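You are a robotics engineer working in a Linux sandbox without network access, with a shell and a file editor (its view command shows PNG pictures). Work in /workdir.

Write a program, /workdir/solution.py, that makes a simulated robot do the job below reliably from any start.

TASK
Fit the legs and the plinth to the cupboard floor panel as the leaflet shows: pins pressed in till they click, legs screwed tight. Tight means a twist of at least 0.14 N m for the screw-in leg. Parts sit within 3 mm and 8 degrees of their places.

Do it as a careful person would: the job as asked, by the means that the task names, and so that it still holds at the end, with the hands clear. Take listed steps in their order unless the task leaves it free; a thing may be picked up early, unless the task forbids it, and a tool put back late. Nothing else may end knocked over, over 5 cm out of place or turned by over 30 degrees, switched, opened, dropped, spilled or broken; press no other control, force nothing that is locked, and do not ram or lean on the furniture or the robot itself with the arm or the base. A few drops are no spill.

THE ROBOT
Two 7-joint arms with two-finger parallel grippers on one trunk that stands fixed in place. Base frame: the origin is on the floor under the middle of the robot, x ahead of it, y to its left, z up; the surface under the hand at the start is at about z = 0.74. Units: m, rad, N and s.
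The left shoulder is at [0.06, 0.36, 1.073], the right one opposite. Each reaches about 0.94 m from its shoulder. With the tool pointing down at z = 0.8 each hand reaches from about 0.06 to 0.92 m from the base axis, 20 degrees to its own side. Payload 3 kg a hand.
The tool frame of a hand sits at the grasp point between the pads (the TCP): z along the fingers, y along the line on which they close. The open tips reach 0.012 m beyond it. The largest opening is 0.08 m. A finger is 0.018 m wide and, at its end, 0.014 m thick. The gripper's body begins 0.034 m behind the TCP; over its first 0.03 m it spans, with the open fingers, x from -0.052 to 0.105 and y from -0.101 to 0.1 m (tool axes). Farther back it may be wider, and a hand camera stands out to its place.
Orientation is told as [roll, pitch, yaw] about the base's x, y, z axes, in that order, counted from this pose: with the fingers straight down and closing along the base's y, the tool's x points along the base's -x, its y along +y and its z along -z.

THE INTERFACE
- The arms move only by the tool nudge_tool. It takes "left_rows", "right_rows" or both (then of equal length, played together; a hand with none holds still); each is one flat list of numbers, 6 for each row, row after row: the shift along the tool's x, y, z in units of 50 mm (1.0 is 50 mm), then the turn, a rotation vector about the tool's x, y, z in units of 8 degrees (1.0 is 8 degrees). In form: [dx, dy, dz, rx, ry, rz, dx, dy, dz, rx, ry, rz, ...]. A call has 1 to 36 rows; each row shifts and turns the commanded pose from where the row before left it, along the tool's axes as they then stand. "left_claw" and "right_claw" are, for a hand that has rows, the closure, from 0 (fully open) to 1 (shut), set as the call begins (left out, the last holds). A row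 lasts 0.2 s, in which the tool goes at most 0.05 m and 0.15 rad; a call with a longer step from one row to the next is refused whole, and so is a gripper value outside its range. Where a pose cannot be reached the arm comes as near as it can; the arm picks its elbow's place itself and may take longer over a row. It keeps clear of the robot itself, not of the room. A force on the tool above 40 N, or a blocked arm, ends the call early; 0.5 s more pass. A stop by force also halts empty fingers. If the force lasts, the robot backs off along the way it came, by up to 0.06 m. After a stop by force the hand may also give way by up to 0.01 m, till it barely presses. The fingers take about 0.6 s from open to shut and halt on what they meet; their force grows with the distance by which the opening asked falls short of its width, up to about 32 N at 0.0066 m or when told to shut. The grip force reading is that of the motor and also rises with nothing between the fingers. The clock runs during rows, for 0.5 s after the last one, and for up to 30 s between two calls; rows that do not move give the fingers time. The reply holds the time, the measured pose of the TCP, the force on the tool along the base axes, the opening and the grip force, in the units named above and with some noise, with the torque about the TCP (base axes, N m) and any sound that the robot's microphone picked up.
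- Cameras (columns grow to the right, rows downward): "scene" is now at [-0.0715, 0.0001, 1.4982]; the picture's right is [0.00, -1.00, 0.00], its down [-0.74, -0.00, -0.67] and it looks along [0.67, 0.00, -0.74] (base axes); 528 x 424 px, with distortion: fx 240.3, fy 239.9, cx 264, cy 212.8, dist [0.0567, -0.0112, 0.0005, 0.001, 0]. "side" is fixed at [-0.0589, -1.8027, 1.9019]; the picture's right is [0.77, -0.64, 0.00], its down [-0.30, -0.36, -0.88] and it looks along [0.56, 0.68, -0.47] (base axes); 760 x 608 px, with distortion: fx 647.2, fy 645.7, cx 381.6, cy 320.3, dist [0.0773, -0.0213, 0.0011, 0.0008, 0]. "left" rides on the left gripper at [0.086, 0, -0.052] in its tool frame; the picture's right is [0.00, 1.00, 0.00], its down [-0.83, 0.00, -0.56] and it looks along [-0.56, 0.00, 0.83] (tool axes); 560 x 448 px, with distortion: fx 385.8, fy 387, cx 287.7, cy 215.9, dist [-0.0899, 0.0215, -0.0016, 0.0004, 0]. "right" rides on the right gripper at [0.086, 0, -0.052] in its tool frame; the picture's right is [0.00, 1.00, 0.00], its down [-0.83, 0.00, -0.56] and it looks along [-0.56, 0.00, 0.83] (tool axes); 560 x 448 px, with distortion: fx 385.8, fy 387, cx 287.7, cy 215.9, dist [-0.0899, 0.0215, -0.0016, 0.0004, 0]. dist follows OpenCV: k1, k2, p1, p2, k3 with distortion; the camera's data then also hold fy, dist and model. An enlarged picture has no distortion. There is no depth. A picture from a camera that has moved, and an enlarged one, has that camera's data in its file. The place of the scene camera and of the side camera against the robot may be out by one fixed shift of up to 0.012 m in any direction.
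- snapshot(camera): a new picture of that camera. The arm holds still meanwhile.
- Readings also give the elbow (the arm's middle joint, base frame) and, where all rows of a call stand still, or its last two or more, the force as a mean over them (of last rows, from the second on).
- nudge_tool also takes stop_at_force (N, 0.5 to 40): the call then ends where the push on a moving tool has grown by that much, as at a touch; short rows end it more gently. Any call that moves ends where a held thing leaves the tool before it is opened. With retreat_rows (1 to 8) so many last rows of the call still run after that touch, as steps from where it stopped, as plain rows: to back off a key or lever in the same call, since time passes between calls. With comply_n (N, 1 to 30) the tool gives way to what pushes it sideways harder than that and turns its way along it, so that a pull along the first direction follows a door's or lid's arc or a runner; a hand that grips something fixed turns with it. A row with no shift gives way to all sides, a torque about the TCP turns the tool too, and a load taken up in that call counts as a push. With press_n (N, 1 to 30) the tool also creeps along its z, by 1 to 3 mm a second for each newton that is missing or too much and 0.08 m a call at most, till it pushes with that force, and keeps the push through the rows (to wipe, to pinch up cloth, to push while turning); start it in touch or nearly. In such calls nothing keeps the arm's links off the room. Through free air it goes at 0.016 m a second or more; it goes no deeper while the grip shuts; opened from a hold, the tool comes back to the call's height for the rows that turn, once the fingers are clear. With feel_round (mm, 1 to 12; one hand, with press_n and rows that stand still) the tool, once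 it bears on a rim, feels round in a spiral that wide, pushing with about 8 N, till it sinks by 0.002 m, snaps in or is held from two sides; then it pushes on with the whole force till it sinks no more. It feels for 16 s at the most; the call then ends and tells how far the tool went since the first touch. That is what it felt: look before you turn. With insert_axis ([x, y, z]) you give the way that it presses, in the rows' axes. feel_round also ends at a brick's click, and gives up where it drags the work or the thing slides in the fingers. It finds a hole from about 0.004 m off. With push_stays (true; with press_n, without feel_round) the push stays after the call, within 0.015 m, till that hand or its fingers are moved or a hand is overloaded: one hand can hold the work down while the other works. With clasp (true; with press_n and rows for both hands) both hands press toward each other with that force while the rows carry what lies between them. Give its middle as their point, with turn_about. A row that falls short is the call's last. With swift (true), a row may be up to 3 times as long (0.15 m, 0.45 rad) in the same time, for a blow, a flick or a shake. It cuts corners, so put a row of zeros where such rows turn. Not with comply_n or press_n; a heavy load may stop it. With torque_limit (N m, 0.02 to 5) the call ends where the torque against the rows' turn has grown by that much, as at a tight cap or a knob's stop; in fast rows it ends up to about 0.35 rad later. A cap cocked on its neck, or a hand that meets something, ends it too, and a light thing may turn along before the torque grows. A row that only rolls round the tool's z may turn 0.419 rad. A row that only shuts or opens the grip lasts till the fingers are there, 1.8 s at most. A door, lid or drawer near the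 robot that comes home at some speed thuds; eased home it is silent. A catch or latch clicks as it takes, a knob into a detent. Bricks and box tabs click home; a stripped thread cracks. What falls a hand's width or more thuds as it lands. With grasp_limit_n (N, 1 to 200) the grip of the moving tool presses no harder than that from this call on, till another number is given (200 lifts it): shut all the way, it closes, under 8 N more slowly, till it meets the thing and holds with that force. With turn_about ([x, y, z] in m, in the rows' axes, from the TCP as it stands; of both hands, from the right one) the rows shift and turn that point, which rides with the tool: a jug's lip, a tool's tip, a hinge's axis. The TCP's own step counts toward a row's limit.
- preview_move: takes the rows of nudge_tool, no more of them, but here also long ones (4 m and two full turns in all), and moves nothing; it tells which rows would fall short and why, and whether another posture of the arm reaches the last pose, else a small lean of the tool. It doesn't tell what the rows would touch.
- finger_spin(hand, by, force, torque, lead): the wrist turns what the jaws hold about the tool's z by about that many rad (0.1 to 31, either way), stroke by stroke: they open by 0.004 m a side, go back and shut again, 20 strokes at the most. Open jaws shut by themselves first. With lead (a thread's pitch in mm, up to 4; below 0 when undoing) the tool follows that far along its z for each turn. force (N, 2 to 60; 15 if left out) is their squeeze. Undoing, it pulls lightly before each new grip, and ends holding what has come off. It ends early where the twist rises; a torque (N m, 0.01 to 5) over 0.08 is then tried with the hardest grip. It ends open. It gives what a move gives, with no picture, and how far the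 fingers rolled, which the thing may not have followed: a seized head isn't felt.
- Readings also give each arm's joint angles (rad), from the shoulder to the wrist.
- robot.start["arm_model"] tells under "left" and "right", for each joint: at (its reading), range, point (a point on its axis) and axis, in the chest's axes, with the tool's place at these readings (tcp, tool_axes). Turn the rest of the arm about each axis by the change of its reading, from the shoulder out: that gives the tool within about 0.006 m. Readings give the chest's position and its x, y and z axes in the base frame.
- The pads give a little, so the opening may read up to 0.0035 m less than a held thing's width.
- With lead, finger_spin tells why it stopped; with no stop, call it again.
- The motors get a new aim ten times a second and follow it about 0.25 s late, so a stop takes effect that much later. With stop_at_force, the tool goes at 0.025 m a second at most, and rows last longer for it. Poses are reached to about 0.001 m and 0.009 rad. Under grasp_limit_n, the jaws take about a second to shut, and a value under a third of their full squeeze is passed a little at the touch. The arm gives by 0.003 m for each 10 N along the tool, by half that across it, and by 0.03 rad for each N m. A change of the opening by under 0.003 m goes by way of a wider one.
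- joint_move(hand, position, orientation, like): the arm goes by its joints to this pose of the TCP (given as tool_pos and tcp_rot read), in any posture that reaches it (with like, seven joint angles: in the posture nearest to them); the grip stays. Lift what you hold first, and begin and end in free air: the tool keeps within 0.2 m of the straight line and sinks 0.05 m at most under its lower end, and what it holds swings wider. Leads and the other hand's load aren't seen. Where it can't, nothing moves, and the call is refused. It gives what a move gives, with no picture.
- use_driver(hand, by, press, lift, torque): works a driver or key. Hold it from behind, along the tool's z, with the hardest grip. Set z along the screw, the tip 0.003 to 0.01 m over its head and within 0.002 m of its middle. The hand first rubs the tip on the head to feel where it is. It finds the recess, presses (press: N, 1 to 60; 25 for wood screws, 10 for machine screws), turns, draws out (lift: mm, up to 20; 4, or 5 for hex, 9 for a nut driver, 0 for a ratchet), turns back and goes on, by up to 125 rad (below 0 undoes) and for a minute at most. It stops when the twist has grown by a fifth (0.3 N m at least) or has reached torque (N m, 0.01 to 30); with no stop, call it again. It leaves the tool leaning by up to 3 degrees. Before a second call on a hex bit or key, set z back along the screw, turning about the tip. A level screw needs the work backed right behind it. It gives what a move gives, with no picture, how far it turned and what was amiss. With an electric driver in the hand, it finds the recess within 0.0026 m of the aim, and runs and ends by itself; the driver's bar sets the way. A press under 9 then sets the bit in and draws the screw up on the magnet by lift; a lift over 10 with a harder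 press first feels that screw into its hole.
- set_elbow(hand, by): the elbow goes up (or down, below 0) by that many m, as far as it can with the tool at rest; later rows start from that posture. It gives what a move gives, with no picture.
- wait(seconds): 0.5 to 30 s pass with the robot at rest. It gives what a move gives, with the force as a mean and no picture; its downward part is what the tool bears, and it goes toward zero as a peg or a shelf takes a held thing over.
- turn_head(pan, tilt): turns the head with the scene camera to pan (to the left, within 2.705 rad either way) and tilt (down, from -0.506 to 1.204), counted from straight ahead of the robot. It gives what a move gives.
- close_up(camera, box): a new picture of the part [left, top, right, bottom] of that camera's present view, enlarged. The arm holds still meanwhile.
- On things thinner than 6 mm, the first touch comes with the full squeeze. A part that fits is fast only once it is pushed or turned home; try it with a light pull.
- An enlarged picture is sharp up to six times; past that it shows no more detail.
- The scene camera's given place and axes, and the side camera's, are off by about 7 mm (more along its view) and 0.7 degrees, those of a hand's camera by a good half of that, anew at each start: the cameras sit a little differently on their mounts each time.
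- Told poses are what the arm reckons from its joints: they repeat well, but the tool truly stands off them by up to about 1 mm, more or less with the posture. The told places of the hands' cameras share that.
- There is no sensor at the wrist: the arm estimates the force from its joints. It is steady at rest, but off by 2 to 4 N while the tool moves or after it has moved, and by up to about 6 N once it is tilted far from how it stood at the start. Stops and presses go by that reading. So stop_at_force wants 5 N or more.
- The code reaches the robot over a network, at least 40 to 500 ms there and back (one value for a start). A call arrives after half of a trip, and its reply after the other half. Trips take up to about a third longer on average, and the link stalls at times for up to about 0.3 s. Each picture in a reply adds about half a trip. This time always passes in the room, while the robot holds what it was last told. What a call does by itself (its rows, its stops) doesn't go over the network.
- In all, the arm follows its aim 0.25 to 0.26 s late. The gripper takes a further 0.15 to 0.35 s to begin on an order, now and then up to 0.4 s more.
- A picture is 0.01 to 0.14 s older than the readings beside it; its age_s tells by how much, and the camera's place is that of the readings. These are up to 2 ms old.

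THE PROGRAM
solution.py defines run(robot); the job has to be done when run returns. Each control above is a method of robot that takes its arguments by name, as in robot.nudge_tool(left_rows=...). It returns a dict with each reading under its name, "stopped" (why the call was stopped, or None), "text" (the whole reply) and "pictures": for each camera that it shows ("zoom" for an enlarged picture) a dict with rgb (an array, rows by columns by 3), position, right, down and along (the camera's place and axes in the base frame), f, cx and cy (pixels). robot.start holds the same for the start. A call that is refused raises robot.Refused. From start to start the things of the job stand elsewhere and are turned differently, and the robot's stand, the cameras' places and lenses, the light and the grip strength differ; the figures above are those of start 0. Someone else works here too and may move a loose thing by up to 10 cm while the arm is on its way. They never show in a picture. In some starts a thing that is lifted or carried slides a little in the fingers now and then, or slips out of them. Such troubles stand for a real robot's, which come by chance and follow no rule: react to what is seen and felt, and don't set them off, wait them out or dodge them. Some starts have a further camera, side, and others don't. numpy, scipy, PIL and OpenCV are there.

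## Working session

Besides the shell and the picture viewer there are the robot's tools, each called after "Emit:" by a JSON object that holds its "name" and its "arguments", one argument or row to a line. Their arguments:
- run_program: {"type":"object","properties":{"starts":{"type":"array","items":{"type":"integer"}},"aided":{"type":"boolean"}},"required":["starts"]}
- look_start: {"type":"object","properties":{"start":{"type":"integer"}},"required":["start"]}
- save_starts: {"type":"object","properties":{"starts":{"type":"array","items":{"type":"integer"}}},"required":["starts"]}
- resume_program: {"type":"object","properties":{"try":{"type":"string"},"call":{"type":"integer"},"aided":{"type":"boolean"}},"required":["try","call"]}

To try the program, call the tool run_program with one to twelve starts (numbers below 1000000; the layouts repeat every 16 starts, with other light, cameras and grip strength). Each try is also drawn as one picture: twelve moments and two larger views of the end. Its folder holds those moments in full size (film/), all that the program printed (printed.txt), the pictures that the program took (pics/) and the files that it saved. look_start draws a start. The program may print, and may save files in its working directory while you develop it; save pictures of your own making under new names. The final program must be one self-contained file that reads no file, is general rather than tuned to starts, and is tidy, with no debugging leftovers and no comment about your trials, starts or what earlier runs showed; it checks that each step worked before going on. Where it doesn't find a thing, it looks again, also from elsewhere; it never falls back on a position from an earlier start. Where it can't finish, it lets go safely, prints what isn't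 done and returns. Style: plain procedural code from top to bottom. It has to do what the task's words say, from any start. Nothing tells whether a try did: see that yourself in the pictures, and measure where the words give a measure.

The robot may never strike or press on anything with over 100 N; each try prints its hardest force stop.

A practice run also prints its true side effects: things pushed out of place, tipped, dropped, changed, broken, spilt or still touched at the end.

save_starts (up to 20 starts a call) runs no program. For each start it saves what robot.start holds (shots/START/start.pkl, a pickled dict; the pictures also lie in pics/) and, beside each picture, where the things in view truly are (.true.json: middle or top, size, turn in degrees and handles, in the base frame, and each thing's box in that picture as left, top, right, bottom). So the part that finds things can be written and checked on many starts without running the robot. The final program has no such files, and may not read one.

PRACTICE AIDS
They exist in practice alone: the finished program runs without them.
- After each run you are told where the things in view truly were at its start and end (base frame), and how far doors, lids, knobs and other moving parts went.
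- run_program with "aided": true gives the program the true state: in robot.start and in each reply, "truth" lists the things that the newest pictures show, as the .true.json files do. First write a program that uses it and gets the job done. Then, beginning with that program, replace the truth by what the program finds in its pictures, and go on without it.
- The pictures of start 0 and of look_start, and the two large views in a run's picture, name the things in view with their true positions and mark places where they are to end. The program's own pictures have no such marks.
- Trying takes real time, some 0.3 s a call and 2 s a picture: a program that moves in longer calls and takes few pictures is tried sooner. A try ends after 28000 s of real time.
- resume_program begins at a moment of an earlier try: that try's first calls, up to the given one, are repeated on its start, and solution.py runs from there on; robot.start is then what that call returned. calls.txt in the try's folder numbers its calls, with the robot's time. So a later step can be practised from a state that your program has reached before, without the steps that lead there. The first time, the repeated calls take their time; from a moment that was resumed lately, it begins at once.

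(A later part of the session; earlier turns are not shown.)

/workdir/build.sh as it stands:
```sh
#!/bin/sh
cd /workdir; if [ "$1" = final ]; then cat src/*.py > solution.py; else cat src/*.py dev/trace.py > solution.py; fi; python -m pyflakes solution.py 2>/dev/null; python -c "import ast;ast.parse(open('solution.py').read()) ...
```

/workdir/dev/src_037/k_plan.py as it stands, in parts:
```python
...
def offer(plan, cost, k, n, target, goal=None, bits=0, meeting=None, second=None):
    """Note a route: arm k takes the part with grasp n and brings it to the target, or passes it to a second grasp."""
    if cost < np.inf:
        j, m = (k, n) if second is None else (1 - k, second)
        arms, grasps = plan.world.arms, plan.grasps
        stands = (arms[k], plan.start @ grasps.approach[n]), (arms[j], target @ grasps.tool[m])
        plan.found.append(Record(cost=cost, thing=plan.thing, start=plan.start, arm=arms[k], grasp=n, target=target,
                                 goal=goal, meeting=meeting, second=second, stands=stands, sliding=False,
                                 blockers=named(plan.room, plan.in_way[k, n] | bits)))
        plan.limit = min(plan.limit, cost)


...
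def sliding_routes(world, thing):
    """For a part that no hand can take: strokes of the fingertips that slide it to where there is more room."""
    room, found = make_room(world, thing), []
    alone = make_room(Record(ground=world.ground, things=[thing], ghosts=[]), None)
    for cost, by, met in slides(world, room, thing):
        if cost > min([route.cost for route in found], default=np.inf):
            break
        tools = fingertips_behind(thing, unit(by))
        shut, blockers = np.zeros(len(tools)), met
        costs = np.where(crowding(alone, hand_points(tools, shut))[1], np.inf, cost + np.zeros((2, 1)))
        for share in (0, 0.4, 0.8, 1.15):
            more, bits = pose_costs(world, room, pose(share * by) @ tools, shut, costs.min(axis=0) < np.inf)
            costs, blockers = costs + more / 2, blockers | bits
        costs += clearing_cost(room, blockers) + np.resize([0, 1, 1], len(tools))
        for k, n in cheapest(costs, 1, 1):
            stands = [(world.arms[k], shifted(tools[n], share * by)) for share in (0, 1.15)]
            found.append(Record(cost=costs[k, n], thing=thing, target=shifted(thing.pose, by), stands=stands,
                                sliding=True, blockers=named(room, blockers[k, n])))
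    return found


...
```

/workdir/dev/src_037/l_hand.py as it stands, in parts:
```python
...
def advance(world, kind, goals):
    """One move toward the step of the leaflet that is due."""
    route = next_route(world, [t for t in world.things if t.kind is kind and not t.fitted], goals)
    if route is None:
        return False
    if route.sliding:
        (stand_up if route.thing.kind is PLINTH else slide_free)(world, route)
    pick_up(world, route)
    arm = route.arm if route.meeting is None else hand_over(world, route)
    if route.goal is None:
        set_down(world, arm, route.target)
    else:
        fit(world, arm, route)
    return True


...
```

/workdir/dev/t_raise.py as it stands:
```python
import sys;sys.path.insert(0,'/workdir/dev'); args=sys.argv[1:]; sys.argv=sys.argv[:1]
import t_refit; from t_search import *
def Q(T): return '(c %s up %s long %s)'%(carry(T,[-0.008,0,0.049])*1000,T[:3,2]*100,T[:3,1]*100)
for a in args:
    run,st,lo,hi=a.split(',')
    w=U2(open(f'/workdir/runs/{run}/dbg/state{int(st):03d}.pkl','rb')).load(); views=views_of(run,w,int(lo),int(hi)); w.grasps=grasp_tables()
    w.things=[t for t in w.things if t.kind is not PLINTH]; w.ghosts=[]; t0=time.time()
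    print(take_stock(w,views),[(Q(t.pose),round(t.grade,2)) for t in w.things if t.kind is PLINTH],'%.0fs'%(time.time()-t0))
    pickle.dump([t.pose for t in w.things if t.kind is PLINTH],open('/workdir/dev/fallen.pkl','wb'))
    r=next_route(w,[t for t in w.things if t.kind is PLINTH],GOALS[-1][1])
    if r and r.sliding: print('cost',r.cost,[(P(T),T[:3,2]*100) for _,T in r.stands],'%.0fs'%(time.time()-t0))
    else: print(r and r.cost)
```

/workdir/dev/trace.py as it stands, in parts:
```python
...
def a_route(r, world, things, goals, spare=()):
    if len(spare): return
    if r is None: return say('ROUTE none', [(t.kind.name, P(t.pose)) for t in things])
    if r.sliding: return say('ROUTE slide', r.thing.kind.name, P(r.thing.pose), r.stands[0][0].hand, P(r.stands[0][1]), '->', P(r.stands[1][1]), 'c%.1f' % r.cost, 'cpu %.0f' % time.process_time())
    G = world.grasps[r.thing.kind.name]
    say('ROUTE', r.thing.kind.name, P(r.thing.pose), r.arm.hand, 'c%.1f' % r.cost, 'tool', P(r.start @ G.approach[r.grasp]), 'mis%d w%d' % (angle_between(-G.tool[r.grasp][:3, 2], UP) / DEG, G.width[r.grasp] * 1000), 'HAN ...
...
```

```bash
cd /workdir && cat src/b_shape.py; sed -n 1,60p src/c_arm.py; cat src/d_edge.py src/f_view.py
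```

```text
# ---------------------------------------------------------------- shapes, built of rods and blocks (given in mm)

def rod(radius, z0, z1, x=0.0, y=0.0, top_radius=None):
    r1 = radius if top_radius is None else top_radius
    r = max(radius, r1)
    return Record(round=True, r0=radius * MM, r1=r1 * MM, axis=np.array([x, y]) * MM,
                  lo=np.array([x - r, y - r, z0]) * MM, hi=np.array([x + r, y + r, z1]) * MM)


def block(x0, x1, y0, y1, z0, z1):
    return Record(round=False, lo=np.array([x0, y0, z0]) * MM, hi=np.array([x1, y1, z1]) * MM)


def solid_gap(s, p):
    """How far the points lie outside one rod or block (below 0: inside), never overrated."""
    if not s.round:
        return np.maximum(s.lo - p, p - s.hi).max(axis=-1)
    z = p[..., 2]
    radius = s.r0 + (s.r1 - s.r0) * np.clip((z - s.lo[2]) / (s.hi[2] - s.lo[2]), 0, 1)
    aside = np.hypot(p[..., 0] - s.axis[0], p[..., 1] - s.axis[1]) - radius
    return np.maximum(aside, np.maximum(s.lo[2] - z, z - s.hi[2]))


def shape_gap(shape, p):
    gap = np.min([solid_gap(s, p) for s in shape.solids], axis=0)
    for c in shape.cuts:
        gap = np.maximum(gap, -solid_gap(c, p))
    return gap


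def spread(a, b, spacing):
    n = max(int(round((b - a) / spacing)), 1)
    return a + (np.arange(n) + 0.5) * (b - a) / n


def solid_edges(s, spacing):
    """Points on the edges of one rod or block, and the edges' directions."""
    points, ways = [], []
    if s.round:
        for r, z in ((s.r0, s.lo[2]), (s.r1, s.hi[2])):
            a = spread(0, 2 * np.pi, min(spacing / r, 0.3))
            points.append(np.c_[s.axis[0] + r * np.cos(a), s.axis[1] + r * np.sin(a), 0 * a + z])
            ways.append(np.c_[-np.sin(a), np.cos(a), 0 * a])
    else:
        for k in range(3):
            along = spread(s.lo[k], s.hi[k], spacing)
            for u in (s.lo, s.hi):
                for v in (s.lo, s.hi):
                    p = np.zeros((len(along), 3))
                    p[:, k], p[:, (k + 1) % 3], p[:, (k + 2) % 3] = along, u[(k + 1) % 3], v[(k + 2) % 3]
                    points.append(p)
                    ways.append(np.tile(np.eye(3)[k], (len(along), 1)))
    return np.vstack(points), np.vstack(ways)


def solid_skin(s, spacing):
    """Points all over the surface of one rod or block."""
    ticks = [np.linspace(a, b, int(np.ceil((b - a) / spacing)) + 1) for a, b in zip(s.lo, s.hi)]
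    if s.round:
        rings = [(s.r0 + (s.r1 - s.r0) * (z - s.lo[2]) / (s.hi[2] - s.lo[2]), z) for z in ticks[2]]
        rings += [(r, z) for rim, z in (rings[0], rings[-1]) for r in np.arange(spacing / 3, rim, spacing)]
        circles = [(r, z, spread(0, 2 * np.pi, spacing / r)) for r, z in rings]
        return np.vstack([np.c_[s.axis[0] + r * np.cos(a), s.axis[1] + r * np.sin(a), 0 * a + z]
                          for r, z, a in circles])
    faces = [[t[[0, -1]] if i == k else t for i, t in enumerate(ticks)] for k in range(3)]
    return np.vstack([np.stack(np.meshgrid(*face), -1).reshape(-1, 3) for face in faces])


def make_shape(solids, cuts=(), edge_spacing=2.0, skin_spacing=1.5):
    """A shape with its true edges (creases of the whole body) and a cloud of surface points."""
    through = [Record(**{**vars(c), "lo": c.lo - 0.2 * MM * UP, "hi": c.hi + 0.2 * MM * UP}) for c in cuts]
    shape = Record(solids=list(solids), cuts=through, spacing=edge_spacing * MM)
    every = list(solids) + list(cuts)
    points, ways = (np.vstack(a) for a in zip(*[solid_edges(s, shape.spacing) for s in every]))
    across = unit(np.cross(ways, [0.37, 0.55, 0.75]))
    a = spread(0, 2 * np.pi, np.pi / 16)[:, None, None]
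    ring = points + 0.25 * MM * (np.cos(a) * across + np.sin(a) * np.cross(ways, across))
    filled = (shape_gap(shape, ring) < 0).mean(axis=0)
    crease = (abs(filled - 0.5) > 0.08) & (filled > 0.1) & (filled < 0.9)
    shape.edges, shape.ways, shape.convex = points[crease], ways[crease], filled[crease] < 0.5
    skin = np.vstack([solid_skin(s, skin_spacing * MM) for s in every])
    shape.skin = skin[abs(shape_gap(shape, skin)) < 0.05 * MM]
    shape.lo, shape.hi = shape.skin.min(axis=0), shape.skin.max(axis=0)
    shape.middle = (shape.lo + shape.hi) / 2
    shape.radius = np.linalg.norm(shape.skin - shape.middle, axis=1).max()
    return shape


def ray_span(s, start, way):
    """Where rays enter and leave one rod or block."""
    way = np.where(abs(way) < 1e-9, 1e-9, way)
    a, b = (s.lo - start) / way, (s.hi - start) / way
    enter, leave = np.minimum(a, b).max(axis=1), np.maximum(a, b).min(axis=1)
    if s.round:
        off, flat = start[:, :2] - s.axis, way[:, :2]
        square, mixed = (flat ** 2).sum(axis=1), (off * flat).sum(axis=1)
        root = np.sqrt(np.maximum(mixed ** 2 - square * ((off ** 2).sum(axis=1) - min(s.r0, s.r1) ** 2), 0))
        enter, leave = np.maximum(enter, (-mixed - root) / square), np.minimum(leave, (root - mixed) / square)
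    return enter, leave


def hidden_by(shape, points, eye, least=0.6 * MM):
    """Which points the shape hides from the eye; all in the shape's frame."""
    reach = np.linalg.norm(eye - points, axis=1)
    way = (eye - points) / reach[:, None]
    cuts = [ray_span(c, points, way) for c in shape.cuts]
    hidden = np.zeros(len(points), bool)
    for s in shape.solids:
        enter, leave = ray_span(s, points, way)
        enter = np.maximum(enter, 0)
        through = leave - enter
        for a, b in cuts:
            through -= np.maximum(np.minimum(leave, b) - np.maximum(enter, a), 0)
        hidden |= (through > least) & (leave < reach)
    return hidden


def visible_edges(shape, eye):
    """The creases and the rods' outlines that an eye sees: points and directions, in the shape's frame."""
    points, ways = [shape.edges], [shape.ways]
    for s in shape.solids:
        if s.round and s.hi[2] - s.lo[2] > 3 * MM:
            off, slope = eye[:2] - s.axis, (s.r1 - s.r0) / (s.hi[2] - s.lo[2])
            cosine = (s.r0 + slope * (eye[2] - s.lo[2])) / max(np.hypot(*off), 1e-9)
            if abs(cosine) < 0.95:
                z = spread(s.lo[2], s.hi[2], shape.spacing / 2)
                r = s.r0 + slope * (z - s.lo[2])
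                for a in np.arctan2(off[1], off[0]) + np.array([-1, 1]) * np.arccos(cosine):
                    p = np.c_[s.axis[0] + r * np.cos(a), s.axis[1] + r * np.sin(a), z]
                    p = p[abs(shape_gap(shape, p)) < 0.05 * MM]
                    points.append(p)
                    ways.append(np.tile(unit(np.array([slope * np.cos(a), slope * np.sin(a), 1])), (len(p), 1)))
    points, ways = np.vstack(points), np.vstack(ways)
    seen = ~hidden_by(shape, points, eye) & (abs((unit(eye - points) * ways).sum(axis=1)) < 0.95)
    return points[seen], ways[seen]


# ---------------------------------------------------------------- the arms: reach, paths and calls

DOWNWARD = turn(1, np.pi)


def told_tool(reply, hand):
    axes = Rotation.from_euler("xyz", reply[hand + "_tcp_rot"]).as_matrix() @ DOWNWARD[:3, :3]
    return pose(reply[hand + "_tool_pos"], axes)


def told_camera(picture):
    u, _, vt = np.linalg.svd(np.c_[picture["right"], picture["down"], picture["along"]])
    return pose(picture["position"], u @ vt)


def make_arm(robot, hand):
    start, model = robot.start, robot.start["arm_model"][hand]
    chest = pose(start["chest position"], np.array(start["chest axes"]).T)
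    tool = told_tool(start, hand)
    return Record(robot=robot, hand=hand, tool=tool, aim=tool, joints=np.array(start[hand + "_joint angles"]),
                  opening=start[hand + "_opening"], force=np.zeros(3), held=None, grip=None, width=0, resting=False,
                  lens=inverse(tool) @ told_camera(start["pictures"][hand]), picture=start["pictures"][hand],
                  mount=np.eye(4), bench=np.eye(4), white=np.zeros(3),
                  at=np.array(model["at"]), limits=np.array(model["range"]),
                  points=carry(chest, model["point"]), axes=unit(np.array(model["axis"]) @ chest[:3, :3].T),
                  tool_at=chest @ pose(model["tcp"], np.array(model["tool_axes"]).T))


def forward(arm, joints):
    """For many sets of joint angles: the tool's poses, and each joint's place and axis."""
    n = len(joints)
    R, p = np.tile(np.eye(3), (n, 1, 1)), np.zeros((n, 3))
    places, axes = np.zeros((n, 7, 3)), np.zeros((n, 7, 3))
    for i in range(7):
        places[:, i], axes[:, i] = R @ arm.points[i] + p, R @ arm.axes[i]
        K = np.cross(np.eye(3), arm.axes[i])
        angle = (joints[:, i] - arm.at[i])[:, None, None]
        R = R @ (np.eye(3) + np.sin(angle) * K + (1 - np.cos(angle)) * (K @ K))
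        p = places[:, i] - R @ arm.points[i]
    tools = np.tile(np.eye(4), (n, 1, 1))
    tools[:, :3, :3], tools[:, :3, 3] = R @ arm.tool_at[:3, :3], R @ arm.tool_at[:3, 3] + p
    return tools, places, axes


def lean_and_yaw(tools):
    """Split orientations into a yaw of the downward tool and the lean (a rotation vector) that follows it."""
    z = tools[..., :3, 2]
    lean = unit(np.cross(-UP, z)) * np.arccos(np.clip(-z[..., 2:], -1, 1))
    x = Rotation.from_rotvec(-lean).apply(np.array(tools[..., :3, 0]))
    return lean, np.arctan2(-x[..., 1], -x[..., 0])


def bearing(arm, tools):
    """The direction from the shoulder to the wrist."""
    wrist = tools[..., :3, 3] - 0.2 * tools[..., :3, 2] - arm.points[0]
    return np.arctan2(wrist[..., 1], wrist[..., 0])


def solve_joints(arm, tools):
    """Joint angles (elbow up, wrist not flipped) for many tool poses, and how easy each is: below 0 it is too hard."""
# ---------------------------------------------------------------- fitting a shape to the edges in pictures

def to_pixels(view, q):
    """Pixels of points that are given in the camera's frame."""
    return view.f * q[..., :2] / np.maximum(q[..., 2:], 0.01) + view.centre


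def project(view, points):
    return to_pixels(view, carry(inverse(view.camera), points))


def in_frame(view, uv, border=2):
    rows, columns = view.rgb.shape[:2]
    return (uv[..., 0] > border) & (uv[..., 0] < columns - 1 - border) & \
           (uv[..., 1] > border) & (uv[..., 1] < rows - 1 - border)


def sample(image, uv):
    uv = uv.astype(np.float32)
    return cv2.remap(image, uv[..., 0], uv[..., 1], cv2.INTER_LINEAR, borderMode=cv2.BORDER_REPLICATE)


def match_edges(shape, T, view, reach, screens):
    """For each edge point that the view should show, the three best steps in colour across the edge."""
    seen_as = inverse(view.camera) @ T
    points, ways = visible_edges(shape, inverse(seen_as)[:3, 3])
    keep = in_frame(view, to_pixels(view, carry(seen_as, points)), 4)
    for screen, at in list(screens) + [(view.fingers, view.tool)]:
        local = inverse(at)
        keep &= ~hidden_by(screen, carry(local @ T, points), carry(local, view.camera[:3, 3]))
    if keep.sum() < 6:
        return None
    points, ways = points[keep], ways[keep]
    q = carry(seen_as, points)
    uv = to_pixels(view, q)
    along = unit(to_pixels(view, carry(seen_as, points + 0.1 * MM * ways)) - uv)
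    normal = np.c_[-along[:, 1], along[:, 0]]
    pixel = float(np.median(q[:, 2])) / view.f
    pitch = max(reach / pixel / 14, 0.7)
    count = max(int(reach / pixel / pitch), 3) + 2
    offsets = np.arange(-count, count + 1) * pitch
    line = uv[:, None] + offsets[None, :, None] * normal[:, None]
    breadth = min(0.6 * MM / pixel, 4.0)
    profile = np.mean([sample(view.tones, line + k * breadth * along[:, None]) for k in (-1, -0.5, 0, 0.5, 1)], axis=0)
    change = np.linalg.norm(profile[:, 2:] - profile[:, :-2], axis=2) + 1e-3
    contrast = change / (profile[:, 1:-1].mean(axis=2) + 25)
    before, here, after = change[:, :-2], change[:, 1:-1], change[:, 2:]
    peaks = np.where((here >= before) & (here > after), contrast[:, 1:-1], 0)
    best = np.argsort(-peaks, axis=1)[:, :3]
    a, b, c, height = (np.take_along_axis(m, best, axis=1) for m in (before, here, after, peaks))
    where = offsets[2:-2][best] + pitch * np.clip(0.5 * (a - c) / np.minimum(a - 2 * b + c, -1e-9), -0.5, 0.5)
    floor = min(2.5 * np.percentile(contrast, 30) + 0.01, 0.09)
    strength = np.clip(height / floor - 0.8, 0, None)
    return Record(view=view, points=points, normal=normal, pixel=pixel, strength=strength / (1 + strength),
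                  target=(uv * normal).sum(axis=1)[:, None] + where)


def edge_terms(match, T, width):
    """Weights, misfits (pixels) and their slopes for a step of the thing and for a step of the camera."""
    view = match.view
    seen_as = inverse(view.camera) @ T
    q = carry(seen_as, match.points)
    misfit = (to_pixels(view, q) * match.normal).sum(axis=1)[:, None] - match.target
    scale = max(width / match.pixel, 0.7)
    belief = match.strength * np.exp(-0.5 * (misfit / scale) ** 2)
    total = belief.sum(axis=1)
    weight = total / (total + 0.15) * match.strength.max(axis=1) / (1 + (0.15 * MM / match.pixel) ** 2)
    slope = view.f / q[:, 2:] * np.c_[match.normal, -(match.normal * q[:, :2]).sum(axis=1) / q[:, 2]]
    own = slope @ seen_as[:3, :3]
    return Record(weight=weight, misfit=(belief * misfit).sum(axis=1) / (total + 1e-12), support=belief.max(axis=1),
                  by_thing=np.c_[own, np.cross(match.points, own)], by_camera=-np.c_[slope, np.cross(q, slope)])


def firmness(T, frame, spreads):
    """How firmly a pose is known, given its spread (mm, degrees) along and about the axes of some frame."""
    seen = inverse(frame) @ T
    R = seen[:3, :3]
    mixing = np.block([[R, np.cross(seen[:3, 3], R.T).T], [0 * R, R]]) / (np.repeat([MM, DEG], 3) * spreads)[:, None]
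    return 4 * mixing.T @ mixing


def fit_pose(shape, T, views, reaches, screens, stiffness=np.zeros((6, 6))):
    """Move the pose till the shape's edges lie on those in the views. Gives the pose and the share of edges met.

    reaches: how far (mm) each round looks for edges. screens: shapes that may stand in front.
    stiffness: how firmly the given pose is known already.
    """
    given, matches = T, []
    damping = np.diag(1 / np.r_[[10 * MM] * 3, [0.3] * 3] ** 2)
    for reach in reaches:
        matches = [m for m in (match_edges(shape, T, v, reach * MM, screens) for v in views) if m]
        if not matches:
            return T, 0.0
        for width in (0.6, 0.45, 0.3):
            normal, right = stiffness + damping, stiffness @ pose_step(inverse(given) @ T)
            for t in (edge_terms(m, T, width * reach * MM) for m in matches):
                normal += t.by_thing.T * t.weight @ t.by_thing
                right += t.by_thing.T * t.weight @ t.misfit
            T = T @ step_pose(-np.linalg.solve(normal, right))
    support = np.concatenate([edge_terms(m, T, 0.4 * MM).support for m in matches])
    return T, float(np.minimum(support / 0.5, 1).mean())


# ---------------------------------------------------------------- pictures, the panel and the cameras' true places

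def make_view(arm, picture):
    view = Record(arm=arm, rgb=picture["rgb"], f=picture["f"], centre=np.array([picture["cx"], picture["cy"]]),
                  tones=cv2.GaussianBlur(picture["rgb"].astype(np.float32), (0, 0), 0.8), told=told_camera(picture),
                  fingers=Record(solids=finger_blocks(arm.opening), cuts=[]))
    place_view(view)
    return view


def place_view(view):
    """Set the poses of the view's camera and hand in the bench frame."""
    told = inverse(view.arm.bench) @ view.told
    view.camera, view.tool = told @ view.arm.mount, told @ inverse(view.arm.lens)


def white_mask(view):
    """The bright colourless surfaces of a picture."""
    least = view.tones.min(axis=2)
    shade = view.tones / np.median(view.tones[least >= np.percentile(least, 80)], axis=0)
    least, most = shade.min(axis=2), shade.max(axis=2)
    pale = cv2.GaussianBlur(np.clip(least - 1.5 * (most - least), 0, None), (0, 0), 1)
    mask = (pale > 0.5 * np.percentile(pale, 92)).astype(np.float32)
    return cv2.morphologyEx(mask, cv2.MORPH_OPEN, np.ones((7, 7)))


def locate_panel(view, height):
    """The panel's rough pose in a view from above, and how well it fits (1 at best)."""
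    cell = 3 * MM
    ticks = np.arange(-110, 111) * cell
    plain = np.stack(np.meshgrid(ticks, ticks, [0.0], indexing="ij"), -1)[:, :, 0]
    corner = np.r_[view.camera[:2, 3], height]
    uv = project(view, plain + corner)
    seen = np.where(in_frame(view, uv), 2 * sample(white_mask(view), uv) - 1, 0).astype(np.float32)
    patch = plain[35:-35, 35:-35]
    best = (0, None)
    for yaw in np.arange(-40, 41, 2) * DEG:
        flat = carry(turn(2, -yaw), patch)[..., :2]
        gap = np.maximum(PANEL.lo[:2] - flat, flat - PANEL.hi[:2]).max(axis=-1)
        pattern = np.where(gap < 0, 1.0, -1.0) * (gap < 18 * MM) * np.where(gap > -18 * MM, 1, 0.2)
        score = cv2.filter2D(seen, -1, pattern / abs(pattern).sum(), borderType=cv2.BORDER_CONSTANT)
        at = np.unravel_index(score.argmax(), score.shape)
        if score[at] > best[0]:
            best = (float(score[at]), pose(plain[at] + corner) @ turn(2, yaw))
    return best[::-1]


def calibrate(arm, views):
    """Fit the panel's pose and the camera's place on its mount to views of the panel. Gives the share of edges met."""
    outline, face = make_shape(PANEL.solids, edge_spacing=4, skin_spacing=20), Record(**vars(PANEL))
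    for shape in (outline, face):
        shape.edges, shape.ways = (a[shape.edges[:, 2] > -0.1 * MM] for a in (shape.edges, shape.ways))
    masks = [Record(**{**vars(v), "tones": cv2.blur(np.dstack([200 * white_mask(v)] * 3), (3, 3))}) for v in views]
    stiffness = np.r_[np.zeros(6), 4 / np.array([4 * MM] * 3 + [0.008] * 3) ** 2]
    for reach in (30, 20, 14, 10, 7, 5, 3, 2, 1.5, 1.5):
        shape, shown = (outline, masks) if reach > 2 else (face, views)
        matches = [m for m in (match_edges(shape, np.eye(4), v, reach * MM, []) for v in shown) if m]
        for width in (0.6, 0.45, 0.3):
            normal, right = np.diag(stiffness + 100.0), stiffness * np.r_[np.zeros(6), pose_step(arm.mount)]
            terms = [edge_terms(m, np.eye(4), width * reach * MM) for m in matches]
            for t in terms:
                slopes = np.c_[t.by_thing, t.by_camera]
                normal += slopes.T * t.weight @ slopes
                right += slopes.T * t.weight @ t.misfit
            change = -np.linalg.solve(normal, right)
            arm.bench, arm.mount = arm.bench @ step_pose(change[:6]), arm.mount @ step_pose(change[6:])
            for v in views + masks:
                place_view(v)
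    spots = np.stack(np.meshgrid(np.linspace(-0.12, 0.09, 15), np.linspace(-0.13, 0.13, 15), 0.0), -1).reshape(1, -1, 3)
    arm.white = np.median(np.vstack([sample(v.tones, project(v, spots))[in_frame(v, project(v, spots))]
                                     for v in views]), axis=0)
    return float(np.minimum(np.concatenate([t.support for t in terms]) / 0.5, 1).mean()) if matches else 0.0
```

```bash
cd /workdir && sed -i 's/sliding=False/stuck=False/; s/sliding=True/stuck=True/; s/route\.sliding/route.stuck/' src/*.py && sed -i 's/r\.sliding/r.stuck/' dev/trace.py dev/t_raise.py && grep -n "sliding\|stuck" src/*.py | cut -c1-170 && ./build.sh && awk 'length>120{print FILENAME": "FNR}' src/*.py; ls dev/chaos dev/twist dev/extra.py 2>&1; df -h /workdir | tail -1
```

```text
src/k_plan.py:275:                                 goal=goal, meeting=meeting, second=second, stands=stands, stuck=False,
src/k_plan.py:390:def sliding_routes(world, thing):
src/k_plan.py:407:                                stuck=True, blockers=named(room, blockers[k, n])))
src/k_plan.py:442:    return [Record(cost=cost, thing=thing, stands=stands, stuck=True, arc=arc, left=left, blocked=blocked,
src/k_plan.py:466:        found += raising_routes(world, thing, blocked) if thing.kind is PLINTH else sliding_routes(world, thing)
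src/l_hand.py:452:    if route.stuck:
2459 solution.py
ls: cannot access 'dev/chaos': No such file or directory
ls: cannot access 'dev/twist': No such file or directory
ls: cannot access 'dev/extra.py': No such file or directory
/dev/vda        252G   21G   61G  25% /
```

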